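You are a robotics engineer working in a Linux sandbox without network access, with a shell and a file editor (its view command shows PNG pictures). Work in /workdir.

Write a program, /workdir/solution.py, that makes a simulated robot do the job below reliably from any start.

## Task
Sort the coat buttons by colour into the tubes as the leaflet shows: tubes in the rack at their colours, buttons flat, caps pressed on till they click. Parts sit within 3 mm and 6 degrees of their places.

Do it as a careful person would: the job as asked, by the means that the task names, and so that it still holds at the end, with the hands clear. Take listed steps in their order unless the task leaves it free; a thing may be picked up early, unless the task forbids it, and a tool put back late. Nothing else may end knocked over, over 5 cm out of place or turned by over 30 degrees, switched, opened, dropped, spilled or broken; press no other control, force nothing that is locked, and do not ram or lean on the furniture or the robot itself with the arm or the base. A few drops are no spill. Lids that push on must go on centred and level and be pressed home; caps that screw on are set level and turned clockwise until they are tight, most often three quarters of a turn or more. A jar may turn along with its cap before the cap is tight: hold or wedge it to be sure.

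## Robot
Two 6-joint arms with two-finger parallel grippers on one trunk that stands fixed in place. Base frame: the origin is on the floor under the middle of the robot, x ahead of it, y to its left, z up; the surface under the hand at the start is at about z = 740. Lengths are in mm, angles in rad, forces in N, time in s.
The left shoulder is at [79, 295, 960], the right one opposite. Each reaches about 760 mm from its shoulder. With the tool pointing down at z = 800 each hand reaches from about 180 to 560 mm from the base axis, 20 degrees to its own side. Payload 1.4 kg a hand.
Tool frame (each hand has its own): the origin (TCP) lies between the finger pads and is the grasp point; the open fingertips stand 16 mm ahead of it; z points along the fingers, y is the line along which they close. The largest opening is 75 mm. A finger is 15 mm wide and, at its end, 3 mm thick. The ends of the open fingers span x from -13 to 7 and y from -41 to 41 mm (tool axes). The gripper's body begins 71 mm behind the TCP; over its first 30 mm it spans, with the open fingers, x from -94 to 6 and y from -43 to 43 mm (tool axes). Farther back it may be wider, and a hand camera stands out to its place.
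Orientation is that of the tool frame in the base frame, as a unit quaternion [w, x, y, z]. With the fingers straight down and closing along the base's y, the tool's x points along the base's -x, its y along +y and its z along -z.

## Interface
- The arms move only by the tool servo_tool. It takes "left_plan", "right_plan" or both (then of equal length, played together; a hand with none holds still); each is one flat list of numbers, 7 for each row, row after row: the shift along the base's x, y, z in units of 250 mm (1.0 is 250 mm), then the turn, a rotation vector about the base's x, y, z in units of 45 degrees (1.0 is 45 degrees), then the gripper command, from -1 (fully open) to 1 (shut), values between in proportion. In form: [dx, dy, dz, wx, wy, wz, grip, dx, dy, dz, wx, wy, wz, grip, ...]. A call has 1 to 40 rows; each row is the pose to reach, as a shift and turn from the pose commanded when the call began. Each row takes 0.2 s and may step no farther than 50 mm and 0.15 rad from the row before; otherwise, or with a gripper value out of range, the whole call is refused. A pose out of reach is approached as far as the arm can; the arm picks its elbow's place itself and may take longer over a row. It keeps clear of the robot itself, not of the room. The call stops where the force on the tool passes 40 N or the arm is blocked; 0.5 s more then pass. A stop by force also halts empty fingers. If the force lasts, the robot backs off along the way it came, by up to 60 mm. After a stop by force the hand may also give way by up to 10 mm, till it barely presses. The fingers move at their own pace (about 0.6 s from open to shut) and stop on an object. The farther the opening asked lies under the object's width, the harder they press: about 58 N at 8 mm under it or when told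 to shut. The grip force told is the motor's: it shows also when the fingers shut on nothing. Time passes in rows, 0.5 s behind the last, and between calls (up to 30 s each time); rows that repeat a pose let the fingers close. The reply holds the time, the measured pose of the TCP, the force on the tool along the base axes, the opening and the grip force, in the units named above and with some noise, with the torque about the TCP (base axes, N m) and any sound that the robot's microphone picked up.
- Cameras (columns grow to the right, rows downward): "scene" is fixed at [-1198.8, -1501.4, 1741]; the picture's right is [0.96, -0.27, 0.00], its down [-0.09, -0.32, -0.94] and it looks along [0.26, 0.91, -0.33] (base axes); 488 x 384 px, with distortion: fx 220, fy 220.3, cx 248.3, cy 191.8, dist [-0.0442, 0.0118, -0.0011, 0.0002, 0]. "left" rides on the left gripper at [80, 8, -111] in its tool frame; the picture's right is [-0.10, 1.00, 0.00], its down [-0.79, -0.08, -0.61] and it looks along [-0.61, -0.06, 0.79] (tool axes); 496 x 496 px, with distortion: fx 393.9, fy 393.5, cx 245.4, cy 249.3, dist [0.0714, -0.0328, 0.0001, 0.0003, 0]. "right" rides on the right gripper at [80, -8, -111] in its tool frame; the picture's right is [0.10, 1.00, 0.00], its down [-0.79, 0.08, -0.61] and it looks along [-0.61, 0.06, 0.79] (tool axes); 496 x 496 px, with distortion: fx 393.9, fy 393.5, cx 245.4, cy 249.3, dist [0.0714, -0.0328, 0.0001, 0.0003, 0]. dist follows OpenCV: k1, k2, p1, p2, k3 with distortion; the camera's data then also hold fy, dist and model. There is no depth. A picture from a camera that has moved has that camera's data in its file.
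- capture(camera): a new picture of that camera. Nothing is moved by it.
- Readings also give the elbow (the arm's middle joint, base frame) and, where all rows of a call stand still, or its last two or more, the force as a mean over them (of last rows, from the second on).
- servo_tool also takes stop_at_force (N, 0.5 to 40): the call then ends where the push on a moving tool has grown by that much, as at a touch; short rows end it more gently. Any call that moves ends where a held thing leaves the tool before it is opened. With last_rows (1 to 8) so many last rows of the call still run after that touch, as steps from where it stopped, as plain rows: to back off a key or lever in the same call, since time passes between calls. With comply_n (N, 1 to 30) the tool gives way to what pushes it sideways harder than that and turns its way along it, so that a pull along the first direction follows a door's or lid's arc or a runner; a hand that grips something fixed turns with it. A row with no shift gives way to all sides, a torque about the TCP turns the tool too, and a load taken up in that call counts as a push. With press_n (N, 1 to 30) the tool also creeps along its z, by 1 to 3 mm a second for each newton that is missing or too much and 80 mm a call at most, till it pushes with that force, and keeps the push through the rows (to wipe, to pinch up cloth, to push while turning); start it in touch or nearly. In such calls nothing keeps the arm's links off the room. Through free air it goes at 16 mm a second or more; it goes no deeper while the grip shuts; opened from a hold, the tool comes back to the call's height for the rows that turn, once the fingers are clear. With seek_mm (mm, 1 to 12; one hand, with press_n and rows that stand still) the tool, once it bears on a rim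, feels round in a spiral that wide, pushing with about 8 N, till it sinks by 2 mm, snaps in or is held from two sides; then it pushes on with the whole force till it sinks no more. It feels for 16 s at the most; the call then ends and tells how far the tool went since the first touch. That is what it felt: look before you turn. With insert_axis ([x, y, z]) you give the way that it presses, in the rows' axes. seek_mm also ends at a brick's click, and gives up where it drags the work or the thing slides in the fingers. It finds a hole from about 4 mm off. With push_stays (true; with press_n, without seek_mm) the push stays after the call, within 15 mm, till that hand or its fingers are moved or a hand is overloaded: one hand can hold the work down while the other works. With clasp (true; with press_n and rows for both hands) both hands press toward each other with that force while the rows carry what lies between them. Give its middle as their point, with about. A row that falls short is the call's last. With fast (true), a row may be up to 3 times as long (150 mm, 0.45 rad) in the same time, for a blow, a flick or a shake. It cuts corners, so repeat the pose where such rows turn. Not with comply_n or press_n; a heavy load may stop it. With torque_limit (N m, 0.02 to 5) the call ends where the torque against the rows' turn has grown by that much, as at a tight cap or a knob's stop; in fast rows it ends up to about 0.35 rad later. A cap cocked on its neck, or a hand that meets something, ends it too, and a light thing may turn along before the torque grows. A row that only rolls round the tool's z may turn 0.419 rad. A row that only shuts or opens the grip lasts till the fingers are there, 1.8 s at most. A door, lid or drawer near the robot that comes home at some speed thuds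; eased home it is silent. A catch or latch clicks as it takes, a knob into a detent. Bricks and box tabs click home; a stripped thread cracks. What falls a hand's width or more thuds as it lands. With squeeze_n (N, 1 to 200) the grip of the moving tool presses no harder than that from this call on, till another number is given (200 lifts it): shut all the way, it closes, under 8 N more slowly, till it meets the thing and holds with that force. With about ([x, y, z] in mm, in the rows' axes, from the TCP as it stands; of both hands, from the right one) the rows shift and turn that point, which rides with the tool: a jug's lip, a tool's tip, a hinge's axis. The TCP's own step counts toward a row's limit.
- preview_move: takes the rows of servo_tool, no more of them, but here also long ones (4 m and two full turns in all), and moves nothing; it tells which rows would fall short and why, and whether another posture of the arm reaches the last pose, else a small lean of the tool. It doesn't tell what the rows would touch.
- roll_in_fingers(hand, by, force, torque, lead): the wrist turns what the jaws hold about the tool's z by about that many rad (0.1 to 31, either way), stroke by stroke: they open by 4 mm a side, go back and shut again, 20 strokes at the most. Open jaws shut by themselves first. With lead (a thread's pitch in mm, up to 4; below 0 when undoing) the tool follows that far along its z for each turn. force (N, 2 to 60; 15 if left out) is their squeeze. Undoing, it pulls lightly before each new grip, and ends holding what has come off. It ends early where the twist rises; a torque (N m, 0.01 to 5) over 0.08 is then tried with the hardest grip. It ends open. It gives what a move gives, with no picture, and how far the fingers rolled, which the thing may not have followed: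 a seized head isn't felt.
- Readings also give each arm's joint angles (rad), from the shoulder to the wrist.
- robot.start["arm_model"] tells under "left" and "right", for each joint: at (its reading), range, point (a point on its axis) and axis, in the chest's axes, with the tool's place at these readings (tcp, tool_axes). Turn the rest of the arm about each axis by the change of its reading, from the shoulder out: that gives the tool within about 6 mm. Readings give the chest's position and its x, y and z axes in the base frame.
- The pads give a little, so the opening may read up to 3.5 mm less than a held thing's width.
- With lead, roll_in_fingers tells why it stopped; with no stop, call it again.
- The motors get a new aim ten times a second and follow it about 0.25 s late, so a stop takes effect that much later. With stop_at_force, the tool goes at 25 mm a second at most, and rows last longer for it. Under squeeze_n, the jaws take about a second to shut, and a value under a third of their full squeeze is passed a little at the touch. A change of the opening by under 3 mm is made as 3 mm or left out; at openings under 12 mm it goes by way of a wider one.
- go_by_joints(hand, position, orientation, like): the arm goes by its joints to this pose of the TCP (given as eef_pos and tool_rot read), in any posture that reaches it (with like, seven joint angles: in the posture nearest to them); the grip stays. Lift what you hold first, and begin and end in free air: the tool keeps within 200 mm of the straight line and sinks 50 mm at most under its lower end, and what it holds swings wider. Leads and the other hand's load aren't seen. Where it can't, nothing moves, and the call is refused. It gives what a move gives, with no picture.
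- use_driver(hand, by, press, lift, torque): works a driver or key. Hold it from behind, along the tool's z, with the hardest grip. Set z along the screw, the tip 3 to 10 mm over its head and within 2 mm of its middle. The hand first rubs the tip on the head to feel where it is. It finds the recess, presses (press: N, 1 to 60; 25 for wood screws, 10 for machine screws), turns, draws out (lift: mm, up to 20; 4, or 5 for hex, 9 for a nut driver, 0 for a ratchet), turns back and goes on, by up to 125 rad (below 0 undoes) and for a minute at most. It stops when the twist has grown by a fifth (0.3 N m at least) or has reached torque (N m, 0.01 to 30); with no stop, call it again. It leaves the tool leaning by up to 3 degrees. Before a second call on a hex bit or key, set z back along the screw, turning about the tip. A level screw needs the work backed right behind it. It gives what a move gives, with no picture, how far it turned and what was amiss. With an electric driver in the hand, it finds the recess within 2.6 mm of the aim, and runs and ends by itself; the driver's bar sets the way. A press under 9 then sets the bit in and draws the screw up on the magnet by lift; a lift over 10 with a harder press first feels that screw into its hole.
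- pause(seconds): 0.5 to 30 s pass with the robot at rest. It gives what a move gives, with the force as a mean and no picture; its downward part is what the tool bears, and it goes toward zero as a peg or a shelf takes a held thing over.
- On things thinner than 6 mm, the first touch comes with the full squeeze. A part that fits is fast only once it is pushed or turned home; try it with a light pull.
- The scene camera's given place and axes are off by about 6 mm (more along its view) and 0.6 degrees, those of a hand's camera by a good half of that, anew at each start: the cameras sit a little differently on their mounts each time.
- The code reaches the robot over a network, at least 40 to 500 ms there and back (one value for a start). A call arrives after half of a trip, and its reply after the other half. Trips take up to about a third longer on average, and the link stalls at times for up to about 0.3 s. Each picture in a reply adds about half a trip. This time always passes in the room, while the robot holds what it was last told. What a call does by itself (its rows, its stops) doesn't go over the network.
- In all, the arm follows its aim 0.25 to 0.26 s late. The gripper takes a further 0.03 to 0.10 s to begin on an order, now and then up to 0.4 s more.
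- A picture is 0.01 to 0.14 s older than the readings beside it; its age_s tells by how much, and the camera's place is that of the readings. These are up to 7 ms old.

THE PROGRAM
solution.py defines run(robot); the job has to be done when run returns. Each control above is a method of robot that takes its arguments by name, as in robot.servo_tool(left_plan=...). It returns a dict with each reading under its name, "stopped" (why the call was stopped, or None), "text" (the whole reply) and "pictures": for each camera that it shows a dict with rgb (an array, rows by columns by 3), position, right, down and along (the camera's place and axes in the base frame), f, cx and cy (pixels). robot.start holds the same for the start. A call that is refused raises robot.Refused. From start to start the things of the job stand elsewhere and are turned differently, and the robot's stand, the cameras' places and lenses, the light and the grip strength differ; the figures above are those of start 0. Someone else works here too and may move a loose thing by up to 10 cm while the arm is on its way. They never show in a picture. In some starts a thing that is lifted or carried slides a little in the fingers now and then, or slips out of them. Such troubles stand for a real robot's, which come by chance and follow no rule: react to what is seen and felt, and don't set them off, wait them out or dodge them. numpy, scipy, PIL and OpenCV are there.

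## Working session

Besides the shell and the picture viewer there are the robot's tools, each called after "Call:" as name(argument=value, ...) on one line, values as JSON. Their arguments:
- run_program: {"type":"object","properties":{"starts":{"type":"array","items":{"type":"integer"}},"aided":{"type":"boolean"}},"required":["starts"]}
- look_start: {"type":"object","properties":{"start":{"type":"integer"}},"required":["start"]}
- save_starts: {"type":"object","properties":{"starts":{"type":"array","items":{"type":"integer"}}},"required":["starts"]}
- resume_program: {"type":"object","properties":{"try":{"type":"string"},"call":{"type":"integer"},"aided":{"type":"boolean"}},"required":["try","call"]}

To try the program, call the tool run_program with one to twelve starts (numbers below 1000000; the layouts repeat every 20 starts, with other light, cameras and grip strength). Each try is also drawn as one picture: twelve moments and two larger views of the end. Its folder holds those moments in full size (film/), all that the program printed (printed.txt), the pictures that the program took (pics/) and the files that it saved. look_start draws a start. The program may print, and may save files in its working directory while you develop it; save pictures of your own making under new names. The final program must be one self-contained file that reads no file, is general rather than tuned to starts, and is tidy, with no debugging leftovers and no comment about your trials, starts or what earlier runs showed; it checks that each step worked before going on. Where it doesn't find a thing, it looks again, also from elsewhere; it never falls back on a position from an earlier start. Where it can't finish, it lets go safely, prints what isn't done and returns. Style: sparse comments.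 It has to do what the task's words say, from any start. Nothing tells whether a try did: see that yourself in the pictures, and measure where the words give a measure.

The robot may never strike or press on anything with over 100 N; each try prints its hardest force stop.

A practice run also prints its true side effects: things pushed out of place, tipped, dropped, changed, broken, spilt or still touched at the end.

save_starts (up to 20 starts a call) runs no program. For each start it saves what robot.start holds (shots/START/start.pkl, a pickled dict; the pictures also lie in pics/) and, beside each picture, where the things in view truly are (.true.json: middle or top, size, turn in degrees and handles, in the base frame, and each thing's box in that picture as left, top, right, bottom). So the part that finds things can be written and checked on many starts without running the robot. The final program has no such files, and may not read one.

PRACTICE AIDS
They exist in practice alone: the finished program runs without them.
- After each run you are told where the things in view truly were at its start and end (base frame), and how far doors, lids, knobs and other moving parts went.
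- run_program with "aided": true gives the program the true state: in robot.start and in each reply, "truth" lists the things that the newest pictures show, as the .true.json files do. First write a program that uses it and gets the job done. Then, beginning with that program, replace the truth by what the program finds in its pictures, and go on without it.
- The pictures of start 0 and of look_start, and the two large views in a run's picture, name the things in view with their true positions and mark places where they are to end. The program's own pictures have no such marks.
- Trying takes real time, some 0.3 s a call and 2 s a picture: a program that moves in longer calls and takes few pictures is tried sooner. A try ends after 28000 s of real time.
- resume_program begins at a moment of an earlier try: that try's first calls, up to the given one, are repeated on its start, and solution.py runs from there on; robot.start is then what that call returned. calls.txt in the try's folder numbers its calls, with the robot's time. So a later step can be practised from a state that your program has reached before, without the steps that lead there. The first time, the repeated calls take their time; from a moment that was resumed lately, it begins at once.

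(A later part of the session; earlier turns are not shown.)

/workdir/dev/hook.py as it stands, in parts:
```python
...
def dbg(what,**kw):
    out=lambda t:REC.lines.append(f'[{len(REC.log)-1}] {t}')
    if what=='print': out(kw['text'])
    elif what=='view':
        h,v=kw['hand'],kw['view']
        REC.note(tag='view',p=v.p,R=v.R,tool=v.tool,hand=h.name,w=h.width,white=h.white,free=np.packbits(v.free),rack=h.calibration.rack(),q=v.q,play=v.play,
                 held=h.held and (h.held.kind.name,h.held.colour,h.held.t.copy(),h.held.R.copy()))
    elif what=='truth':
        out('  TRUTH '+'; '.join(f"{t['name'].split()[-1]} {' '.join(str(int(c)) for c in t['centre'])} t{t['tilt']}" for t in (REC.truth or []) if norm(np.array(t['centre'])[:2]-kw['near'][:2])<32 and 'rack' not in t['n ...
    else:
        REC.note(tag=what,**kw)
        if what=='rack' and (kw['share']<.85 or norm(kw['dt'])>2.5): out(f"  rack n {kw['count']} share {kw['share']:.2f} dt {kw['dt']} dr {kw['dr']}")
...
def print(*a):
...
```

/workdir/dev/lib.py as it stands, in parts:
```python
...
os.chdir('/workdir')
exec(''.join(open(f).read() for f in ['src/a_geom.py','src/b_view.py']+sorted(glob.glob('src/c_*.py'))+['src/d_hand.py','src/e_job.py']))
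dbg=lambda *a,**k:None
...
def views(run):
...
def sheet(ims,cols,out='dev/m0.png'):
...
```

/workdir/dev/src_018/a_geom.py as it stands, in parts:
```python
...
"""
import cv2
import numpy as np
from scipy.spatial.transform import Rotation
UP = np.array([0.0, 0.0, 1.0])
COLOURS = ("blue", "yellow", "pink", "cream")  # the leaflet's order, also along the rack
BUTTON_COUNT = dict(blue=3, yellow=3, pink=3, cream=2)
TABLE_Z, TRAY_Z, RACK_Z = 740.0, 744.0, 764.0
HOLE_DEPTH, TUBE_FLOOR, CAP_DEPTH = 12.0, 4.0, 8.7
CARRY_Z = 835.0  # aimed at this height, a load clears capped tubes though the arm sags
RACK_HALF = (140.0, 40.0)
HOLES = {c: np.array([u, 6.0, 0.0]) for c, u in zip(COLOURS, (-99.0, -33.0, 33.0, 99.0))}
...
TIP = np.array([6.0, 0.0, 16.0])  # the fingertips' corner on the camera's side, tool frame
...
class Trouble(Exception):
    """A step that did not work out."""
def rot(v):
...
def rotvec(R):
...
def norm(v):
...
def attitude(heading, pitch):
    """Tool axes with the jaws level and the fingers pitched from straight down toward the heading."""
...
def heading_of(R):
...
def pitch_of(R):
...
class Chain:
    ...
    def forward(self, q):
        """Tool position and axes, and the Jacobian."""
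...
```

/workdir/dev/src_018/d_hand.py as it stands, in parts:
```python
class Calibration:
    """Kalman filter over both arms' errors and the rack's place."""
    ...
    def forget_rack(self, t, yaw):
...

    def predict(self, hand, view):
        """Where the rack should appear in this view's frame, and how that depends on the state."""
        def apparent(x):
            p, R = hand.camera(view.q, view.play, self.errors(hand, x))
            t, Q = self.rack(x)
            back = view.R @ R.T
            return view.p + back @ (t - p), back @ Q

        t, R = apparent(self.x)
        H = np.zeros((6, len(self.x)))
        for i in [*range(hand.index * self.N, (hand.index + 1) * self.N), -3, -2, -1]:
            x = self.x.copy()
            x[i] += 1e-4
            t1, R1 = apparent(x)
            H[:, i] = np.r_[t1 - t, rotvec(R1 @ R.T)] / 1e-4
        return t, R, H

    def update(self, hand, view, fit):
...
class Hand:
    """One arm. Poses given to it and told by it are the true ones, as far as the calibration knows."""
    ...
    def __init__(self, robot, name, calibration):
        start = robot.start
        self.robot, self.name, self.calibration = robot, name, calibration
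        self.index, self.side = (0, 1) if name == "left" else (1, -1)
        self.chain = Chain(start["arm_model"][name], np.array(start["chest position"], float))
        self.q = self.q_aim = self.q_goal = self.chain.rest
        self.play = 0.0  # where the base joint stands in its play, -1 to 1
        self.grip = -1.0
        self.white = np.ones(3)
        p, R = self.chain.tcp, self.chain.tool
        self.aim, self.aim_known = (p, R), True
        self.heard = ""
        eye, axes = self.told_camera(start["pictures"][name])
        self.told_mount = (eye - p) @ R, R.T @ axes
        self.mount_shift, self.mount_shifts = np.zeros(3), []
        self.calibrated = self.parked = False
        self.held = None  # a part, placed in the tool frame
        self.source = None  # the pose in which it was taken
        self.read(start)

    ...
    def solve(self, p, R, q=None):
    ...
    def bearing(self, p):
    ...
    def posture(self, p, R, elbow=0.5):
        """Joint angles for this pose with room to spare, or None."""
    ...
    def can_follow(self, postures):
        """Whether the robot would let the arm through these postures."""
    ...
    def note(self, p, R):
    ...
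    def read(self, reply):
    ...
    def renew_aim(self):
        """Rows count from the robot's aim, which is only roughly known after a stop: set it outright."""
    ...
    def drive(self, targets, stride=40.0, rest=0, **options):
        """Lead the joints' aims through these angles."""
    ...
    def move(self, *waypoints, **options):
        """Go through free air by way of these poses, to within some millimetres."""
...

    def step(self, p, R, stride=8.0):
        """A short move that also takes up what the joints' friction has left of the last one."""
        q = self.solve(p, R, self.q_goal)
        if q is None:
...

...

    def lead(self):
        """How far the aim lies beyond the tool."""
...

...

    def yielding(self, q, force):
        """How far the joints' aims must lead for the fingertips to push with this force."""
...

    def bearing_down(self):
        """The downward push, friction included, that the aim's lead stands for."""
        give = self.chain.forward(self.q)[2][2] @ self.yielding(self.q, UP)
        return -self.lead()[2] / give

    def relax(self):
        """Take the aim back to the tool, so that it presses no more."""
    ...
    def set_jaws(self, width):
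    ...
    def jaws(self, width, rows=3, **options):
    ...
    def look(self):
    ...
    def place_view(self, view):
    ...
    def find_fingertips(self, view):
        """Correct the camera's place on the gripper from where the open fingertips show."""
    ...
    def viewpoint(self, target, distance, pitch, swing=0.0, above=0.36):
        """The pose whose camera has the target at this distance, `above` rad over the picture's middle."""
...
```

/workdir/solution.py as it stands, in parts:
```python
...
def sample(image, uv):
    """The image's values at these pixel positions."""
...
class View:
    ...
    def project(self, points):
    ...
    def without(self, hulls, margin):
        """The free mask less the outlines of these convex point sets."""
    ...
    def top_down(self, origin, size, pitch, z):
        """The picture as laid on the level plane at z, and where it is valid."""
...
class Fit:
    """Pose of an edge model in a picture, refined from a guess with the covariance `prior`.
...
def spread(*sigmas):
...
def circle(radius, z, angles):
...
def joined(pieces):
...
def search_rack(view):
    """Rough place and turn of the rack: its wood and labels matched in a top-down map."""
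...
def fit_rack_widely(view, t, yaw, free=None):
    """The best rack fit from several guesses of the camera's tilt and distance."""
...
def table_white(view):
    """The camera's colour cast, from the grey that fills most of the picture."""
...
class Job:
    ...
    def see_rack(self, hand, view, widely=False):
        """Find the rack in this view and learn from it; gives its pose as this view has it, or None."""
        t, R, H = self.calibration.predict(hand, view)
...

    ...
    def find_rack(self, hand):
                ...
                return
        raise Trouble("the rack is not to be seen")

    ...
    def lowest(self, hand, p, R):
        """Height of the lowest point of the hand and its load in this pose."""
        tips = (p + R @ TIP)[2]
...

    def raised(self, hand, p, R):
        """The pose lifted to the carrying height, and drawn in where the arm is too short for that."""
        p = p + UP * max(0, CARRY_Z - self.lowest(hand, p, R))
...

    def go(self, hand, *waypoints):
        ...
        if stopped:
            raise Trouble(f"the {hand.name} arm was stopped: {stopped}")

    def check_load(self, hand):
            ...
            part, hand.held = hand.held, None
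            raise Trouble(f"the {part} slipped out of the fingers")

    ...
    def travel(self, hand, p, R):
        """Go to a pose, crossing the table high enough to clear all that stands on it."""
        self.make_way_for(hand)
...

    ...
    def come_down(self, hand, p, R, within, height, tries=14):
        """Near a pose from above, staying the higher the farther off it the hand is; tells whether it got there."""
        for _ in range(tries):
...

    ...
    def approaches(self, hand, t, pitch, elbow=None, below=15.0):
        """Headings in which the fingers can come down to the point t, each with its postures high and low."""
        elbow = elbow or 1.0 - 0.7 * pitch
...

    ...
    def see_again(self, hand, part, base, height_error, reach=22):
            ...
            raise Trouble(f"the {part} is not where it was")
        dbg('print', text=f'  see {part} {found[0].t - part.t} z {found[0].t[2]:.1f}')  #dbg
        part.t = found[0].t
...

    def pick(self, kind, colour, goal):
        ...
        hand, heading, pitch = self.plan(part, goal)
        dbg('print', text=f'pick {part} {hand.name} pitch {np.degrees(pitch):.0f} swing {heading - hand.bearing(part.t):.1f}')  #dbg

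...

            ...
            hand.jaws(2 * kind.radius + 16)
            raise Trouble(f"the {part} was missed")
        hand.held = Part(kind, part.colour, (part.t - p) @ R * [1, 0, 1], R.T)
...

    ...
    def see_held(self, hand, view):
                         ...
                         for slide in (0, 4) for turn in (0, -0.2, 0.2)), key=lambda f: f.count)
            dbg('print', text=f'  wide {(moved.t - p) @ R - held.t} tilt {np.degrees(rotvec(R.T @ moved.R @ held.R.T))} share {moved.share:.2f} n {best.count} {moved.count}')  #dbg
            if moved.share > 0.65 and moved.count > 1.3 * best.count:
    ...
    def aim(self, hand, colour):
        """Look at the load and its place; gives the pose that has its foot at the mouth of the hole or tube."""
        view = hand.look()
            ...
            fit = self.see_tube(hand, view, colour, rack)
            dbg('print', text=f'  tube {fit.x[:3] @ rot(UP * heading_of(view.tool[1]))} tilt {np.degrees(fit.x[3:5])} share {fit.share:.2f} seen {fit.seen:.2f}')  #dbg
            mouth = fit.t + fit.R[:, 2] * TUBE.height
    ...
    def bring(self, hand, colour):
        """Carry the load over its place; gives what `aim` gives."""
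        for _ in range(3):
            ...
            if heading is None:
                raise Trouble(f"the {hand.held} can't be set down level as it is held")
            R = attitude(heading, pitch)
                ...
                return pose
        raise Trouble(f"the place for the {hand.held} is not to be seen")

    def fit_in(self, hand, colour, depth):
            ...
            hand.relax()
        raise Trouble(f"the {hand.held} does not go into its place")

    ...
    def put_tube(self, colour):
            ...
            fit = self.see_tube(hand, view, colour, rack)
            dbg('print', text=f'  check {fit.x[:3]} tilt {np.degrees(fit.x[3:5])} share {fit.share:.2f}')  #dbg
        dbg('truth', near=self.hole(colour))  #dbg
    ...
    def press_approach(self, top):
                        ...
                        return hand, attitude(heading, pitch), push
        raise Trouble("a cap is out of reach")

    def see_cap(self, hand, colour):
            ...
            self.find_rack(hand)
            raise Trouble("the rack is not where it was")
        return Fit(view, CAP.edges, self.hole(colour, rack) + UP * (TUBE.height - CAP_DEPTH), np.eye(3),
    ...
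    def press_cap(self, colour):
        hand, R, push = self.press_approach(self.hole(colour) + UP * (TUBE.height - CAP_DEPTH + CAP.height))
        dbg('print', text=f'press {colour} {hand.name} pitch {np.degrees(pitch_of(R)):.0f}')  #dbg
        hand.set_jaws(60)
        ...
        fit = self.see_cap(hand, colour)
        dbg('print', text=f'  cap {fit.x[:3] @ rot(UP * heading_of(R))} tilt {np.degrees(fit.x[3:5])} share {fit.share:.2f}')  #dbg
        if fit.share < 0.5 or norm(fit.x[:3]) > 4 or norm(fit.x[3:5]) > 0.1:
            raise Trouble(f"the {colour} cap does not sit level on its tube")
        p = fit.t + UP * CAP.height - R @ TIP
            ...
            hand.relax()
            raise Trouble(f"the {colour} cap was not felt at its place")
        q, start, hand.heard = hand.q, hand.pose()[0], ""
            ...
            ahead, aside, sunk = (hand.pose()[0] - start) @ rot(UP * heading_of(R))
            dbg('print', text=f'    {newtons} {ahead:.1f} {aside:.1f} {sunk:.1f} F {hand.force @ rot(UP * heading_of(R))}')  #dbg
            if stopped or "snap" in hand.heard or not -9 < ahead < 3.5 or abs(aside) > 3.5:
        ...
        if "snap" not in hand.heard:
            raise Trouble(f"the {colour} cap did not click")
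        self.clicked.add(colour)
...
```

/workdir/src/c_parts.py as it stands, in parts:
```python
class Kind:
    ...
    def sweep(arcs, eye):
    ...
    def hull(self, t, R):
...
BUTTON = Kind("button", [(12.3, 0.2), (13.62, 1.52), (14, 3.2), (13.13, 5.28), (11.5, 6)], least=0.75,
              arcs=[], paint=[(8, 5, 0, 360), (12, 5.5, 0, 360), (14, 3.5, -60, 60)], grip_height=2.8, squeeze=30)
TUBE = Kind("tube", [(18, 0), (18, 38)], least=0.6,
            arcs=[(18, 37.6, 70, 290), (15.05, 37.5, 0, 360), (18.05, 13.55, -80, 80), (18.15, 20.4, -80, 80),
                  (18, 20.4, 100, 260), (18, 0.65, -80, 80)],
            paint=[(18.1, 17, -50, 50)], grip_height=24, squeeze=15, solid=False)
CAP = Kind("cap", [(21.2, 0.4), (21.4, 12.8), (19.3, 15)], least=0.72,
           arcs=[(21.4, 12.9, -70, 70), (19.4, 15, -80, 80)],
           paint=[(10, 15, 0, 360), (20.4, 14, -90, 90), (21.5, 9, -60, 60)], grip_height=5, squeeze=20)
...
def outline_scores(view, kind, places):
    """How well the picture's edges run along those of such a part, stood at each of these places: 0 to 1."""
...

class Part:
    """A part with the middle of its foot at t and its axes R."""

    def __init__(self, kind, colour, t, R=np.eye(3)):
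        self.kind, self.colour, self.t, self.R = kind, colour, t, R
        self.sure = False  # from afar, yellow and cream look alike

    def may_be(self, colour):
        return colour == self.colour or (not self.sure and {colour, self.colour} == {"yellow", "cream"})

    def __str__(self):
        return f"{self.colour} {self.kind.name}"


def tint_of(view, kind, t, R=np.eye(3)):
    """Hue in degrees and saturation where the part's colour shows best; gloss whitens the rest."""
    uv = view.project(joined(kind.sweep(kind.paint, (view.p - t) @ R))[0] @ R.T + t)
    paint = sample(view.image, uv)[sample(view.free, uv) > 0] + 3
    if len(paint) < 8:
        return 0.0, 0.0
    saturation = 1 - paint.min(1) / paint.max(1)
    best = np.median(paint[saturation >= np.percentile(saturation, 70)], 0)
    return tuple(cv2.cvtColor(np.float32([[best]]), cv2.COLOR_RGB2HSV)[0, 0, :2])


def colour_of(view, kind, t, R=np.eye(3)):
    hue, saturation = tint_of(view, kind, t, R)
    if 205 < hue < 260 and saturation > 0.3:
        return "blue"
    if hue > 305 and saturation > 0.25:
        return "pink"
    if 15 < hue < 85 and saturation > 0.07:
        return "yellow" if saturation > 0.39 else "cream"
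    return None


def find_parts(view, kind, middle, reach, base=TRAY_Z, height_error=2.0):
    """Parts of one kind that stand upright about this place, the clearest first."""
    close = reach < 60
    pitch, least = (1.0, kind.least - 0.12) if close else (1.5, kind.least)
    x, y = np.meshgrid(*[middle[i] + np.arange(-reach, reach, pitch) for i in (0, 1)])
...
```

```bash
cd /workdir && cp -r src dev/src_020 && python3 - <<'E'
s=open('src/c_parts.py').read()
s=s.replace('''grip_height=2.8, squeeze=30)''','''grip_height=2.2, squeeze=30)''')
a=s.index('class Part:')
s=s[:a]+'''class Part:
    """A part with the middle of its foot at t and its axes R."""

    def __init__(self, kind, colour, t, R=np.eye(3)):
        self.kind, self.colour, self.t, self.R = kind, colour, t, R
        self.sure = False  # from afar, yellow and cream look alike
        self.sightings = 1
        self.blocked = []  # headings in which the fingers did not get down to it

    def may_be(self, colour):
        return colour == self.colour or (not self.sure and {colour, self.colour} == {"yellow", "cream"})

    def __str__(self):
        return f"{self.colour} {self.kind.name}"


def colour_at(view, points):
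    """The colour that shows best at these points, where gloss has not whitened it; or None."""
    uv = view.project(points)
    paint = sample(view.image, uv)[sample(view.free, uv) > 0] + 3
    if len(paint) < 8:
        return None
    saturation = 1 - paint.min(1) / paint.max(1)
    best = np.median(paint[saturation >= np.percentile(saturation, 70)], 0)
    hue, saturation, _ = cv2.cvtColor(np.float32([[best]]), cv2.COLOR_RGB2HSV)[0, 0]
    if 205 < hue < 260 and saturation > 0.3:
        return "blue"
    if hue > 305 and saturation > 0.25:
        return "pink"
    if 15 < hue < 85 and saturation > 0.07:
        return "yellow" if saturation > 0.39 else "cream"
    return None


def colour_of(view, kind, t, R=np.eye(3)):
    return colour_at(view, joined(kind.sweep(kind.paint, (view.p - t) @ R))[0] @ R.T + t)


def labels_agree(view, t, R):
    """Whether the labels in view have their colours, as they would not on a rack taken one hole off."""
    patch = np.array([(u, v, 0) for u in range(-12, 13, 4) for v in (-35, -31, -27)])
    found = [(colour_at(view, (patch + [hole[0], 0, 0]) @ R.T + t), colour) for colour, hole in HOLES.items()]
    return sum(2 * (seen == colour) - 1 for seen, colour in found if seen in ("blue", "pink")) >= 0


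def find_parts(view, kind, middle, reach, bases):
    """Parts of one kind that stand upright about this place at one of these heights, the clearest first."""
    close = reach < 60
    pitch, least = (1.0, kind.least - 0.12) if close else (1.5, kind.least)
    x, y = np.meshgrid(*[middle[i] + np.arange(-reach, reach, pitch) for i in (0, 1)])
    scores = np.zeros((len(bases), *x.shape), np.float32)
    for layer, base in zip(scores, bases):
        places = np.stack([x, y, np.full_like(x, base)], -1)
        shown = (sample(view.free, view.project(places)) > 0) | close
        if shown.any():
            layer[shown] = outline_scores(view, kind, places[shown])
    best = scores.max(0)
    peaks = np.argwhere((best == cv2.dilate(best, np.ones((int(24 / pitch) + 1,) * 2))) & (best > least))
    parts = []
    for j, i in sorted(peaks, key=lambda at: -best[tuple(at)]):
        guess = np.array([x[j, i], y[j, i], bases[scores[:, j, i].argmax()]])
        fit = Fit(view, kind.edges, guess, np.eye(3), spread(3, 3, 3 if close else 2, 0.005, 0.005, 0.001), start=2.5)
        colour = colour_of(view, kind, fit.t)
        dbg('cand', kind=kind.name, score=best[j, i], share=fit.share, seen=fit.seen, t=fit.t, colour=colour, dist=norm(view.p - fit.t))  #dbg
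        if colour and fit.seen > 0.6 and fit.share > (0.33 if kind.solid else 0.58):
            parts.append(Part(kind, colour, fit.t))
    return parts


def holes_score(view, t):
    """How clearly three of the four holes of a button show, were it lying flat at t."""
    x, y = np.meshgrid(*[np.arange(-8, 8.1, 0.25)] * 2)
    patch = np.log(sample(view.image.max(2), view.project(t + np.stack([x, y, 0 * x + 4.6], -1))) + 20)
    around = np.round(8 * circle(1, 0, np.arange(8) * np.pi / 4)[0][:, :2]).astype(int)
    dark = np.sort([np.roll(patch, shift, (0, 1)) for shift in around], 0)[1] - patch
    shifts = np.stack(np.meshgrid(*[np.arange(-5, 6)] * 2), -1).reshape(-1, 1, 1, 2)
    angles = np.radians(np.arange(0, 90, 6))[:, None] + np.arange(4) * np.pi / 2
    holes = 32 + shifts + 15.6 * np.stack([np.cos(angles), np.sin(angles)], -1)
    return np.sort(sample(dark, holes), -1)[..., 1].max()


def plain_table(view, middle):
    """Points of the table about this place, with how far around each it is bare."""
    origin, pitch = middle[:2] - 200, 2.0
    image, valid = view.top_down(origin, (200, 200), pitch, TABLE_Z)
    grey = valid & (image.min(2) > 0.78 * image.max(2)) & (image.max(2) > 50)
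    shade = cv2.GaussianBlur(np.log(image.mean(2) + 20), (0, 0), 1)
    smooth = np.hypot(*np.gradient(shade)) < 0.025
    room = cv2.distanceTransform(np.pad(np.uint8(grey & smooth), 1), cv2.DIST_L2, 5)[1:-1, 1:-1] * pitch
    return [(np.r_[origin + pitch * np.array([i, j]), TABLE_Z], room[j, i])
            for j in range(0, 200, 5) for i in range(0, 200, 5)]
'''
open('src/c_parts.py','w').write(s)

s=open('src/d_hand.py').read()
s=s.replace('''    def predict(self, hand, view):''','''    def loosen_rack(self):
        self.P[-3:, -3:] += spread(10, 10, 0.1)

    def predict(self, hand, view):''')
s=s.replace('''        self.source = None  # the pose in which it was taken
''','''        self.source = None  # where that part was taken
''')
a=s.index('    def step(self'); b=s.index('    def lead(self')
s=s[:a]+'''    def focus(self):
        """The point that is steered: the load's foot, or the fingers' ends."""
        return self.held.t if self.held else TIP * [0.5, 0, 1]

    def miss(self, p, R):
        """How far that point is from where this pose would have it."""
        p1, R1 = self.pose()
        return p1 - p + (R1 - R) @ self.focus()

    def step(self, p, R, stride=8.0):
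        """A short move that also takes up what the joints' friction has left of the last one."""
        q = self.solve(p, R, self.q_goal)
        if q is None:
            raise Trouble("a pose is out of reach")
        p0, R0, _ = self.forward(self.q_goal)
        _, R1, J = self.forward(self.q, self.play)
        J[:3] += np.cross(J[3:].T, R1 @ self.focus()).T
        J, miss = J * self.WEIGHT[:, None], np.r_[-self.miss(p0, R0), rotvec(R0 @ R1.T)] * self.WEIGHT
        change = q - self.q_goal + np.linalg.solve(J.T @ J + self.DAMPING, J.T @ miss)
        way = np.sign(change)
        slack = np.maximum(0, self.SLACK - way * (self.q_aim - self.joints))
        change += way * slack * np.minimum(1, np.linalg.norm(J, axis=0) * np.abs(change) / 1.5)
        self.q_goal = q
        return self.drive([self.q_aim + change], stride)

'''+s[s.index('    def yielding(self'):]
s=s.replace('''        return -self.lead()[2] / give''','''        return (self.chain.forward(self.q)[0] - self.aim[0])[2] / give''')
open('src/d_hand.py','w').write(s)
E
cat > src/e_job.py <<'E'


def grip_pose(t, heading, pitch):
    """The pose that has the fingers' ends about the point t: nearer their low corner when they lean."""
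    R = attitude(heading, pitch)
    return t - R @ np.array([1.5 + 3 * np.clip(pitch / 0.35, -1, 1), 0, 16]), R


class Job:
    # x, y to the hand's own side, z, heading and pitch of the poses from which the table is looked over
    SURVEY = [(250, 300, 985, 0, 0), (310, 250, 1020, 0, 0.15), (300, 350, 1020, 0, 0.13), (410, 300, 1020, 0, 0.2),
              (265, 240, 1000, -0.1, -0.15), (400, 190, 1020, -0.2, 0.2), (490, 260, 950, 0, 0.35),
              (265, 380, 1000, 0.2, -0.15), (420, 390, 1000, 0, 0.2), (490, 370, 950, 0.1, 0.35),
              (290, 110, 1000, -0.6, 0.05), (400, 70, 1000, -0.5, 0.2)]
    SWINGS = [0] + [side * 0.3 * k for k in range(1, 7) for side in (1, -1)]
    PITCHES = np.arange(0, 0.9, 0.04)

    def __init__(self, robot):
        self.calibration = Calibration()
        self.left, self.right = self.hands = [Hand(robot, name, self.calibration) for name in ("left", "right")]
        self.loose = []
        self.in_rack = {}  # colour: how many buttons its tube holds
        self.capped, self.clicked = set(), set()
        self.failures = Counter()
        self.doubts = []

    # The rack

    def hole(self, colour, rack=None):
        t, R = rack or self.calibration.rack()
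        return t + R @ HOLES[colour] - UP * HOLE_DEPTH

    def load_hulls(self, hand, view):
        p, R = view.tool
        return [hand.held.kind.hull(p + R @ hand.held.t, R @ hand.held.R)] if hand.held else []

    def see_rack(self, hand, view, widely=False):
        """Find the rack in this view and learn from it; gives its pose as this view has it, or None."""
        t, R, H = self.calibration.predict(hand, view)
        hidden = self.load_hulls(hand, view)
        if widely:
            score, guess, yaw = search_rack(view)
            if score < 0.3:
                return None
            fit = fit_rack_widely(view, guess, yaw, view.without(hidden, 5))
        else:
            hidden += [CAP.hull(self.hole(c, (t, R)) + UP * z, R) for c in self.in_rack for z in (12, 25)]
            prior = H @ self.calibration.P @ H.T + spread(1.5, 1.5, 1, 0.006, 0.006, 0.008)
            fit = Fit(view, rack_model, t, R, prior, start=10, free=view.without(hidden, 3))
            if fit.share < 0.8:
                nudged = Fit(view, rack_model, t, R, prior + spread(8, 8, 0, 0, 0, 0.08), 14, view.without(hidden, 3))
                if nudged.share > max(0.75, fit.share + 0.1):
                    fit = nudged
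                    self.calibration.loosen_rack()
                    dbg('print', text='  rack nudged')  #dbg
        dbg('rack', count=fit.count, share=fit.share, dt=fit.t - t, dr=np.degrees(rotvec(fit.R @ R.T)))  #dbg
        if fit.count < 40 or fit.share < 0.65 or not labels_agree(view, fit.t, fit.R):
            return None
        if widely and not (self.calibration.P[-1, -1] < 0.5 and norm(fit.t - t) < 45 and not hand.calibrated):
            self.calibration.forget_rack(fit.t, np.arctan2(fit.R[1, 0], fit.R[0, 0]))
        self.calibration.update(hand, view, fit)
        p, Q = view.p, view.R
        hand.place_view(view)
        return view.p + view.R @ Q.T @ (fit.t - p), view.R @ Q.T @ fit.R

    def view_from(self, hand, target, distance, pitch, swing=0.0):
        for more in np.arange(0, 0.7, 0.06):
            p, R = hand.viewpoint(target, distance, pitch + more, swing)
            if hand.posture(p, R) is not None:
                self.travel(hand, p, R)
                return hand.look()
        return None

    def find_rack(self, hand):
        for x, y in ((335, 85), (270, 130), (400, 110), (300, 0)):
            self.travel(hand, np.array([x, hand.side * y, 1025.0]), attitude(-hand.side * 0.66, 0.19))
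            view = hand.look()
            if not hand.calibrated:
                hand.white = table_white(view)
                view.image /= np.float32(hand.white / view.white)
                hand.find_fingertips(view)
            score, t, _ = search_rack(view)
            view = score > 0.2 and self.view_from(hand, t, 300, 0)
            if view and self.see_rack(hand, view, widely=True):
                return
        raise Trouble("the rack is not to be seen")

    def calibrate(self, hand):
        self.find_rack(hand)
        for distance, pitch, swing in ((250, 0.5, 0), (240, 0.15, 0.7), (240, 0.15, -0.7), (190, 0.3, 0)):
            view = self.view_from(hand, self.calibration.rack()[0], distance, pitch, swing)
            if view:
                hand.find_fingertips(view)
                if not self.see_rack(hand, view):
                    self.find_rack(hand)
        hand.calibrated = True

    # Moving about

    def lowest(self, hand, p, R):
        """Height of the lowest point of the hand and its load in this pose."""
        return min((p + R @ TIP)[2], (p + R @ hand.focus())[2])

    def raised(self, hand, p, R):
        """The pose lifted to the carrying height, and drawn in where the arm is too short for that."""
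        p = p + UP * max(0, CARRY_Z - self.lowest(hand, p, R))
        for _ in range(10):
            if hand.solve(p, R, hand.guess(p)) is not None:
                break
            p = p - rot(UP * hand.bearing(p)) @ [4, 0, 0]
        return p, R

    def check(self, hand, stopped):
        if hand.held and hand.width < 2 * hand.held.kind.radius - 8:
            part, hand.held = hand.held, None
            dbg('slip', hand=hand)  #dbg
            raise Trouble(f"the {part} slipped out of the fingers")
        if stopped:
            raise Trouble(f"the {hand.name} arm was stopped: {stopped}")

    def go(self, hand, *waypoints):
        self.check(hand, hand.move(*waypoints, rest=1))

    def step(self, hand, p, R, stride=8.0):
        self.check(hand, hand.step(p, R, stride))

    def lift(self, hand):
        p, R = hand.forward(hand.q_goal)[:2]
        if self.lowest(hand, p, R) < CARRY_Z - 8:
            self.go(hand, self.raised(hand, p, R))
        if not hand.aim_known:
            hand.renew_aim()

    def make_way_for(self, hand):
        other = self.hands[1 - hand.index]
        if not other.parked:
            self.park(other)

    def travel(self, hand, p, R):
        """Go to a pose, crossing the table high enough to clear all that stands on it."""
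        self.make_way_for(hand)
        hand.parked = False
        self.lift(hand)
        self.go(hand, self.raised(hand, p, R))
        if self.lowest(hand, p, R) < CARRY_Z - 1:
            self.step(hand, p, R, stride=20.0)

    def park(self, hand):
        self.lift(hand)
        self.go(hand, (np.array([250.0, hand.side * 330, 980]), attitude(0, 0)))
        hand.parked = True

    def come_down(self, hand, p, R, within, height):
        """Near a pose from above, staying the higher the farther off it the hand is; tells whether it got there."""
        path = []  #dbg
        for _ in range(16):
            miss = hand.miss(p, R)
            path.append((norm(miss[:2]), miss[2], hand.bearing_down()))  #dbg
            if (norm(miss[:2]) < within and abs(miss[2]) < height) or hand.bearing_down() > 6:
                break
            above = max(0.45 * (miss[2] - 4), min(norm(miss[:2]) - 2 * within, 8), 0)
            self.step(hand, p + UP * above, R)
        dbg('path', name='down', path=path)  #dbg
        miss = hand.miss(p, R)
        return norm(miss[:2]) < within + 1 and abs(miss[2]) < height + 0.7

    def sink(self, hand, p, R, depth, within, newtons):
        """Step down the upright line through p, to this depth or until the hand bears on something."""
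        heights = []
        path = []  #dbg
        for _ in range(30):
            miss = hand.miss(p, R)
            off, height = norm(miss[:2]), miss[2]
            heights.append(height)
            path.append((*(miss @ rot(UP * heading_of(R))), hand.bearing_down()))  #dbg
            stalled = len(heights) > 2 and heights[-3] - height < 0.9
            if height < -depth or (height < 0 and off > within + 2) or (stalled and hand.bearing_down() > newtons):
                break
            centred = height < 0 or off < within + 0.25 * height
            self.step(hand, p + UP * (height - 2 if centred else max(height, 2.5)), R)
        dbg('path', name='sink', path=path)  #dbg
        return hand.miss(p, R)

    # Loose parts

    def to_do(self, kind):
        if kind is BUTTON:
            return sum(BUTTON_COUNT.values()) - sum(self.in_rack.values())
        return len(COLOURS) - len(self.in_rack if kind is TUBE else self.capped)

    def over_rack(self, t, margin):
        origin, R = self.calibration.rack()
        return (np.abs((t - origin) @ R)[:2] < np.array(RACK_HALF) + margin).all()

    def note_sighting(self, part):
        known = next((old for old in self.loose if old.kind is part.kind and old.may_be(part.colour)
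                      and norm((old.t - part.t)[:2]) < 14), None)
        if known is None:
            self.loose.append(part)
            return
        known.sightings += 1
        known.t = known.t + (part.t - known.t) / known.sightings
        if part.colour == "yellow":
            known.colour = "yellow"

    def survey(self, hand, kinds):
        """Look over one side of the table, until all that is left to do has been seen from two viewpoints."""
        for x, y, z, heading, pitch in self.SURVEY:
            if all(sum(part.kind is kind and part.sightings > 1 for part in self.loose) >= self.to_do(kind)
                   for kind in kinds):
                break
            self.travel(hand, np.array([x, hand.side * y, z], float), attitude(hand.side * heading, pitch))
            view = hand.look()
            middle = view.p + rot(UP * hand.side * heading) @ [220, 0, 0]
            for kind in kinds:
                for part in find_parts(view, kind, middle, 230, [TRAY_Z]):
                    if not self.over_rack(part.t, 5):
                        self.note_sighting(part)
        dbg('print', text='loose ' + ', '.join(f'{p.colour[:2]}{p.kind.name[0]}{p.sightings} {p.t[0]:.0f} {p.t[1]:.0f}' for p in self.loose if p.kind in kinds))  #dbg

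    def candidates(self, kind, colour):
        """Loose parts that may be the one wanted, the likeliest first; the table is looked over when none is left."""
        def listed(sightings):
            while True:
                parts = [p for p in self.loose if p.kind is kind and p.may_be(colour) and p.sightings >= sightings]
                if not parts:
                    return
                yield min(parts, key=lambda part: (part.sightings < 2, part.colour != colour))

        yield from listed(2)
        kinds = (BUTTON,) if kind is BUTTON else (TUBE, CAP)
        for part in self.loose:
            part.sightings *= part.kind not in kinds
        for hand in self.hands[::1 if kind is BUTTON else -1]:
            self.survey(hand, kinds)
            yield from listed(1)

    def free_spot(self, hand):
        """A bare place on the table that both hands reach, or None."""
        for x, y in ((300, 60), (350, 120), (380, -20)):
            self.travel(hand, np.array([x, hand.side * y, 1010.0]), attitude(-hand.side * 0.5, 0.12))
            view = hand.look()
            view.free = view.without(self.load_hulls(hand, view), 5)
            spots = [t for t, room in plain_table(view, np.array([400.0, 0]))
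                     if room > 42 and t[0] > 310 and not self.over_rack(t, 50)]
            dbg('spots', spots=spots)  #dbg
            spots.sort(key=lambda t: max(norm(t - h.chain.shoulder) for h in self.hands))
            for t in spots[:20]:
                if all(any(self.approaches(h, t, 0.4)) for h in self.hands):
                    return t
        return None

    # Taking a part

    def approaches(self, hand, t, pitch, elbow=None, below=15.0):
        """Headings in which the fingers can come down to the point t, each with its postures high and low."""
        elbow = elbow or 1.0 - 0.7 * pitch
        for swing in self.SWINGS:
            heading = hand.bearing(t) + swing
            p, R = grip_pose(t, heading, pitch)
            low = hand.posture(p - UP * below, R, elbow + 0.3 * min(1.5, abs(swing)))
            high = None if low is None else hand.posture(p + UP * (CARRY_Z + 10 - t[2]), R, 0.3)
            if high is not None:
                yield heading, high, low

    def heading_to(self, hand, t, pitch, fits=lambda heading: True, elbow=None):
        self.make_way_for(hand)
        return next((heading for heading, high, low in self.approaches(hand, t, pitch, elbow)
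                     if fits(heading) and hand.can_follow([high, low])), None)

    def nearest_first(self, t):
        return sorted(self.hands, key=lambda hand: norm(t - hand.chain.shoulder))

    def least_pitch(self, t):
        hand = self.nearest_first(t)[0]
        return next((pitch for pitch in self.PITCHES if any(self.approaches(hand, t, pitch))), np.inf)

    def plan(self, part, goal):
        """The hand, the heading and the least pitch with which a part can be taken and set down level; or None."""
        def room_for_fingers(heading):
            across = attitude(heading, 0)[:, 1] * (part.kind.radius + 8)
            others = [other for other in self.loose if other is not part and other.sightings > 1]
            return all(abs(np.sin(heading - blocked)) > 0.5 for blocked in part.blocked) and all(
                norm((part.t + side * across - other.t)[:2]) > other.kind.radius + 8 for side in (1, -1) for other in others)

        start, end = (t + UP * part.kind.grip_height for t in (part.t, goal))
        for pitch in self.PITCHES:
            for hand in self.nearest_first(part.t):
                if all(any(self.approaches(hand, t, pitch)) for t in (start, end)):
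                    heading = self.heading_to(hand, start, pitch, room_for_fingers)
                    if heading is not None and self.heading_to(hand, end, pitch) is not None:
                        return hand, heading, pitch
        return None

    def see_again(self, hand, part, heights):
        view = hand.look()
        found = find_parts(view, part.kind, part.t, 22, part.t[2] + np.array(heights))
        dbg('print', text=f'  see {part} ' + (f'{found[0].t - part.t} z {found[0].t[2]:.1f}' if found else 'GONE'))  #dbg
        if not found:
            self.loose.remove(part)
            return None
        part.t = found[0].t
        return found[0].colour

    def take(self, part, colour, hand, heading, pitch):
        """Grip a part, if a close look shows it there and of this colour; tells whether it did."""
        def pose(height):
            return grip_pose(part.t + UP * height, heading, pitch)

        kind = part.kind
        dbg('print', text=f'pick {part} {hand.name} pitch {np.degrees(pitch):.0f} swing {heading - hand.bearing(part.t):.1f}')  #dbg
        hand.set_jaws(2 * kind.radius + 12)
        self.travel(hand, *pose(max(50, kind.height + 30)))
        part.colour, part.sure = self.see_again(hand, part, (-6, -3, 0, 3, 6)), True
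        if part.colour != colour:
            return False
        self.come_down(hand, *pose(kind.height + 6), within=2.5, height=3.5)
        if not self.see_again(hand, part, (-2, 0, 2)):
            return False
        if not self.come_down(hand, *pose(kind.grip_height), within=1.8, height=0.8 if kind is BUTTON else 1.5):
            hand.relax()
            part.blocked = part.blocked[-1:] + [heading]
            raise Trouble(f"the fingers did not get down to the {part}")
        hand.jaws(0, rows=6, squeeze_n=kind.squeeze)
        dbg('print', text=f'  grip miss {hand.miss(*pose(kind.grip_height)) @ rot(UP * heading)} width {hand.width}')  #dbg
        self.loose.remove(part)
        if not -4.5 < hand.width - 2 * kind.radius < 1.5:
            hand.jaws(2 * kind.radius + 12)
            raise Trouble(f"the {part} was missed")
        p, R = hand.pose()
        hand.held, hand.source = Part(kind, colour, (part.t - p) @ R * [1, 0, 1], R.T), part.t
        return True

    def pick(self, kind, colour, goal):
        """Take a part. One that would need the fingers to lean far is handed on by way of the table."""
        for part in self.candidates(kind, colour):
            plan = self.plan(part, goal)
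            pitch = plan[2] if plan else np.inf
            if pitch > 0.5 and pitch > 0.1 + max(self.least_pitch(t + UP * kind.grip_height) for t in (part.t, goal)):
                spot = self.free_spot(self.nearest_first(part.t)[0])
                relay = spot is not None and self.plan(part, spot)
                dbg('print', text=f'relay {np.degrees(pitch):.0f} {spot}')  #dbg
                if relay and relay[2] < pitch - 0.1:
                    if not self.take(part, colour, *relay):
                        continue
                    part = self.put_down(relay[0], spot)
                    plan = self.plan(part, goal)
            if plan is None:
                self.loose.remove(part)
            elif self.take(part, colour, *plan):
                return plan[0]
        raise Trouble(f"no loose {colour} {kind.name} is to be seen within reach")

    # Setting a part down

    def see_held(self, hand, view):
        """Note where the load is in the fingers; it may have slid or turned."""
        held, (p, R) = hand.held, view.tool
        axes, pads = np.kron(np.eye(2), R), np.array([3.0, 0, 13])

        def fit(slide, turn, sigmas, start):
            turned = rot([0, turn, 0])
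            t = p + R @ (pads + turned @ (held.t - pads)) - UP * slide
            return Fit(view, held.kind.edges, t, R @ turned @ held.R, axes @ spread(*sigmas) @ axes.T, start)

        best = fit(0, 0, (1.2, 0.5, 0.8, 0.01, 0.012, 0.01), 3.5)
        dbg('print', text=f'  held {(best.t - p) @ R - held.t} tilt {np.degrees(best.x[3:] @ R)[1]:.1f} share {best.share:.2f} seen {best.seen:.2f} w {hand.width}')  #dbg
        if best.share < 0.75:
            moved = max((fit(slide, turn, (3, 0.7, 3, 0.03, 0.15, 0.01), 7)
                         for slide in (0, 4) for turn in (0, -0.2, 0.2)), key=lambda f: f.count)
            dbg('print', text=f'  wide {(moved.t - p) @ R - held.t} tilt {np.degrees(rotvec(R.T @ moved.R @ held.R.T))} share {moved.share:.2f} n {best.count} {moved.count}')  #dbg
            if moved.count > 1.3 * best.count and moved.share > 0.6:
                best, held.R = moved, R.T @ moved.R
        if best.share > 0.5:
            held.t = (best.t - p) @ R

    def see_tube(self, hand, view, colour, rack):
        return Fit(view, seated_tube_edges, self.hole(colour, rack), rack[1], spread(0.7, 0.7, 0.4, 0.015, 0.015, 0.001),
                   start=2.5, free=view.without(self.load_hulls(hand, view), 2))

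    def level_pitch(self, hand):
        up = hand.held.R[:, 2]
        return np.arctan2(-up[0], -up[2])

    def aim(self, hand, colour):
        """Look at the load and its place; gives the pose that has its foot at the mouth of the hole or tube."""
        view = hand.look()
        rack = self.see_rack(hand, view)
        if rack is None:
            return None
        self.see_held(hand, view)
        mouth = self.hole(colour, rack) + UP * HOLE_DEPTH
        if hand.held.kind is not TUBE:
            fit = self.see_tube(hand, view, colour, rack)
            dbg('print', text=f'  tube {fit.x[:3] @ rot(UP * heading_of(view.tool[1]))} tilt {np.degrees(fit.x[3:5])} share {fit.share:.2f} seen {fit.seen:.2f}')  #dbg
            mouth = fit.t + fit.R[:, 2] * TUBE.height
        R = attitude(heading_of(hand.forward(hand.q_goal)[1]), self.level_pitch(hand))
        dbg('aim', rel=view.tool[0] + view.tool[1] @ hand.held.t - mouth, heading=heading_of(R), pitch=pitch_of(R), kind=hand.held.kind.name, colour=colour, hole=self.hole(colour), truth=REC.truth)  #dbg
        dbg('print', text=f'  aim off {(view.tool[0] + view.tool[1] @ hand.held.t - mouth) @ rot(UP * heading_of(R))}')  #dbg
        return mouth - R @ hand.held.t, R

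    def bring(self, hand, colour):
        """Carry the load over its place; gives what `aim` gives."""
        for _ in range(3):
            top, pitch = self.hole(colour) + UP * TUBE.height, self.level_pitch(hand)
            self.lift(hand)
            heading = self.heading_to(hand, top - UP * 14 * (hand.held.kind is TUBE), pitch, elbow=0.35)
            if heading is None:
                raise Trouble(f"the {hand.held} can't be set down level as it is held")
            R = attitude(heading, pitch)
            self.travel(hand, top + UP * 25 - R @ hand.held.t, R)
            pose = self.aim(hand, colour)
            if pose is None:
                self.find_rack(hand)
            elif abs(self.level_pitch(hand) - pitch) < 0.08:
                return pose
        raise Trouble(f"the place for the {hand.held} is not to be seen")

    def fit_in(self, hand, colour, depth, least, within):
        """Lower the load into or over its place, until a picture shows it at least so deep and so near the middle."""
        p, R = self.bring(hand, colour)
        for attempt in range(6):
            self.come_down(hand, p + UP * 8, R, within=2.0, height=3.0)
            pose = self.aim(hand, colour)
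            if pose is not None:
                p, R = pose
                short = rot(UP * heading_of(R)) @ [1.2 * np.sin(pitch_of(R)), 0, 0]  # a touch slides leaning fingers on
                self.sink(hand, p - short, R, depth, within=0.7, newtons=3.2 + 0.4 * attempt)
                pose = self.aim(hand, colour)
            if pose is None:
                p, R = self.bring(hand, colour)
                continue
            p, R = pose
            miss = hand.miss(p, R)
            if miss[2] < -least and norm(miss[:2]) < within:
                return
            dbg('print', text='  NOT IN')  #dbg
            hand.relax()
            self.go(hand, (p + miss * [1, 1, 0] + UP * 12, R))
        raise Trouble(f"the {hand.held} does not go into its place")

    def let_go(self, hand):
        """Open the fingers and draw them up."""
        part, hand.held = hand.held, None
        hand.jaws(2 * part.kind.radius + 12)
        hand.relax()
        p, R = hand.pose()
        self.go(hand, self.raised(hand, p, R))

    def put_down(self, hand, spot):
        """Stand the load on the table, as level as the arm allows; gives it as a loose part."""
        self.lift(hand)
        for pitch in sorted(np.r_[self.level_pitch(hand), self.PITCHES], key=lambda p: abs(p - self.level_pitch(hand))):
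            heading = self.heading_to(hand, spot + UP * hand.held.kind.grip_height, pitch, elbow=0.35)
            if heading is not None:
                break
        else:
            raise Trouble(f"the {hand.held} can't be put down")
        R = attitude(heading, pitch)
        p = spot - R @ hand.held.t
        self.travel(hand, p + UP * 35, R)
        self.come_down(hand, p + UP * 10, R, within=4.0, height=4.0)
        miss = self.sink(hand, p, R, depth=12, within=5.0, newtons=4.0)
        part = Part(hand.held.kind, hand.held.colour, spot + miss * [1, 1, 0])
        part.sure, part.sightings = True, 2
        self.loose.insert(0, part)
        self.let_go(hand)
        return part

    # The steps

    def inspect(self, hand, colour, attempt):
        """A view of a tube's place and the rack's pose in it: from where the hand is, then from elsewhere."""
        if attempt:
            view = self.view_from(hand, self.hole(colour) + UP * 20, 190, 0.1, swing=0.5 * (-1) ** attempt)
        else:
            view = hand.look()
        rack = view and self.see_rack(hand, view)
        if view and not rack:
            self.find_rack(hand)
        return view, rack

    def put_tube(self, colour):
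        hand = self.pick(TUBE, colour, self.hole(colour))
        self.fit_in(hand, colour, depth=7, least=3, within=2.5)
        self.let_go(hand)
        self.in_rack[colour] = 0
        for attempt in range(3):
            view, rack = self.inspect(hand, colour, attempt)
            fit = rack and self.see_tube(hand, view, colour, rack)
            dbg('print', text=fit and f'  check {fit.x[:3]} tilt {np.degrees(fit.x[3:5])} share {fit.share:.2f}')  #dbg
            dbg('truth', near=self.hole(colour))  #dbg
            if fit and fit.share > 0.55:
                return
        del self.in_rack[colour]
        raise Trouble(f"the {colour} tube does not stand in its hole")

    def count_buttons(self, hand, colour, expected):
        """How many buttons lie flat in a tube, by the height at which the top one's holes show; or None."""
        for attempt in range(3):
            view, rack = self.inspect(hand, colour, attempt)
            if rack:
                foot = self.see_tube(hand, view, colour, rack).t
                scores = [holes_score(view, foot + UP * (TUBE_FLOOR + BUTTON.height * k)) for k in range(4)]
                dbg('print', text=f'  count {expected} {np.array(scores) * 100}')  #dbg
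                dbg('truth', near=self.hole(colour))  #dbg
                if scores[expected - 1] > max(0.05, 0.75 * max(scores)):
                    return expected
                if attempt and max(scores) > 0.12:
                    return int(np.argmax(scores)) + 1
        return None

    def put_button(self, colour):
        hand = self.pick(BUTTON, colour, self.hole(colour) + UP * TUBE.height)
        self.fit_in(hand, colour, depth=1.0, least=-1.0, within=1.3)
        self.let_go(hand)
        self.in_rack[colour] += 1
        count = self.count_buttons(hand, colour, self.in_rack[colour])
        if count is None:
            self.doubts.append(f"a {colour} button was not seen lying flat in its tube")
        elif count < self.in_rack[colour]:
            self.in_rack[colour] = count
            raise Trouble(f"a {colour} button did not land in its tube")

    def put_cap(self, colour):
        hand = self.pick(CAP, colour, self.hole(colour) + UP * (TUBE.height - CAP_DEPTH))
        hand.heard = ""
        self.fit_in(hand, colour, depth=6, least=3.5, within=2.5)
        self.let_go(hand)
        self.capped.add(colour)
        if "snap" in hand.heard:
            self.clicked.add(colour)

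    def press_approach(self, top):
        for pitch in self.PITCHES[4:]:
            for hand in self.nearest_first(top):
                for heading, high, low in self.approaches(hand, top, pitch, elbow=0.55, below=0):
                    self.make_way_for(hand)
                    push = rot(UP * heading) @ [min(0.3, 1.5 * (pitch - 0.16)), 0, -1]
                    if hand.can_follow([high, low, low + hand.yielding(low, 30 * push)]):
                        return hand, attitude(heading, pitch), push
        raise Trouble("a cap is out of reach")

    def press_cap(self, colour):
        hand, R, push = self.press_approach(self.hole(colour) + UP * (TUBE.height - CAP_DEPTH + CAP.height))
        dbg('print', text=f'press {colour} {hand.name} pitch {np.degrees(pitch_of(R)):.0f}')  #dbg
        hand.set_jaws(60)
        self.travel(hand, self.hole(colour) + UP * (TUBE.height + 35) - R @ TIP, R)
        view, rack = self.inspect(hand, colour, 0)
        if not rack:
            raise Trouble("the rack is not where it was")
        fit = Fit(view, CAP.edges, self.hole(colour, rack) + UP * (TUBE.height - CAP_DEPTH), np.eye(3),
                  spread(1.5, 1.5, 1.5, 0.06, 0.06, 0.001), start=5)
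        dbg('print', text=f'  cap {fit.x[:3] @ rot(UP * heading_of(R))} tilt {np.degrees(fit.x[3:5])} share {fit.share:.2f}')  #dbg
        if fit.share < 0.5 or norm(fit.x[:3]) > 2.5 or norm(fit.x[3:5]) > 0.07:
            raise Trouble(f"the {colour} cap does not sit level on its tube")
        p = fit.t + UP * CAP.height - R @ TIP
        hand.jaws(0, rows=5, squeeze_n=20)
        self.come_down(hand, p + UP * 6, R, within=2.0, height=3.0)
        miss = self.sink(hand, p, R, depth=5, within=2.0, newtons=4.0)
        if abs(miss[2]) > 5 or norm(miss[:2]) > 4:
            hand.relax()
            raise Trouble(f"the {colour} cap was not felt at its place")
        q, start, hand.heard = hand.q, hand.pose()[0], ""
        for newtons in range(8, 32, 2):
            stopped = hand.drive([q + hand.yielding(q, newtons * push)], stride=10.0)
            ahead, aside, sunk = (hand.pose()[0] - start) @ rot(UP * heading_of(R))
            dbg('print', text=f'    {newtons} {ahead:.1f} {aside:.1f} {sunk:.1f} F {hand.force @ rot(UP * heading_of(R))}')  #dbg
            if stopped or "snap" in hand.heard or not -9 < ahead < 3.5 or abs(aside) > 3.5:
                break
        hand.q_goal = q
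        hand.drive([q], stride=15.0)
        self.lift(hand)
        if "snap" not in hand.heard:
            raise Trouble(f"the {colour} cap did not click")
        self.clicked.add(colour)

    def open_steps(self):
        """What is still to do, in the leaflet's order; a step is listed once the steps it needs are done."""
        tubes = [(self.put_tube, c) for c in COLOURS if c not in self.in_rack]
        buttons = [(self.put_button, c) for c in COLOURS if self.in_rack.get(c, 9) < BUTTON_COUNT[c]]
        caps = [(self.press_cap if c in self.capped else self.put_cap, c) for c in COLOURS
                if self.in_rack.get(c, 0) >= BUTTON_COUNT[c] and c not in self.clicked]
        return [step for step in tubes + buttons + caps if self.failures[step] < 4]

    def empty_hands(self):
        for hand in self.hands:
            if hand.held:
                spot = self.free_spot(hand)
                self.put_down(hand, hand.source if spot is None else spot)

    def run(self):
        for hand in self.hands:
            self.park(hand)
        for hand in self.hands:
            self.calibrate(hand)
        while self.open_steps():
            step, colour = self.open_steps()[0]
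            try:
                self.empty_hands()
                step(colour)
            except Trouble as trouble:
                print(f"Trouble: {trouble}")
                self.failures[step, colour] += 1
        for hand in self.hands:
            self.park(hand)
        print(self.in_rack, self.clicked, self.doubts)


def run(robot):
    Job(robot).run()
E
python3 - <<'E'
s=open('/workdir/src/a_geom.py').read()
s=s.replace('import cv2\n','from collections import Counter\n\nimport cv2\n')
open('/workdir/src/a_geom.py','w').write(s)
s=open('/workdir/dev/hook.py').read()
s=s.replace("""    elif what=='truth':""","""    elif what=='path':
        P=np.array(kw['path']); REC.note(tag='path',**kw)
        if kw['name']=='sink': out('    sink '+' '.join(f'{r[2]:.1f}' for r in P)+f' | xy {P[-1,:2]} worst {np.abs(P[P[:,2]<1][:,:2]).max(0,initial=0)} N {P[-1,3]:.1f}')
        elif len(P)>9 or P[:,1].min()<-4 or P[:,2].max()>4.5: out(f'    down n {len(P)} low {P[:,1].min():.1f} end {P[-1]} maxN {P[:,2].max():.1f}')
    elif what=='slip': out(f"SLIP at {kw['hand'].pose()[0]}")
    elif what=='truth':""")
open('/workdir/dev/hook.py','w').write(s)
E
dev/mk.sh; python3 -m pyflakes solution.py 2>/dev/null | head
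cat > dev/t35.py <<'E'
exec(open('dev/lib.py').read())
ims=[]
for run in ('018_start10','018_start0','018_start14','018_start2','014_start7','014_start8'):
    V=views(run)
    for v in [v for v in V if v.tool[0][2]>1000 and abs(v.tool[0][1])<120][:2]:
        S=plain_table(v,np.array([400.,0])); im=np.uint8(v.rgb).copy()
        for t,r in S:
            if r>42: cv2.circle(im,tuple(v.project(t).astype(int)),2,(255,0,0) if t[0]>310 else (0,0,255),-1)
        ims.append(cv2.resize(im,(330,330)))
    print(run,sum(not labels_agree(v,*v.n['rack']) for v in V[12:]),len(V))
sheet(ims,4)
E
python3 dev/t35.py
```

```text
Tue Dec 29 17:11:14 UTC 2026
018_start10 1 283
018_start0 0 37
018_start14 0 70
018_start2 0 120
014_start7 0 194
014_start8 0 165
```

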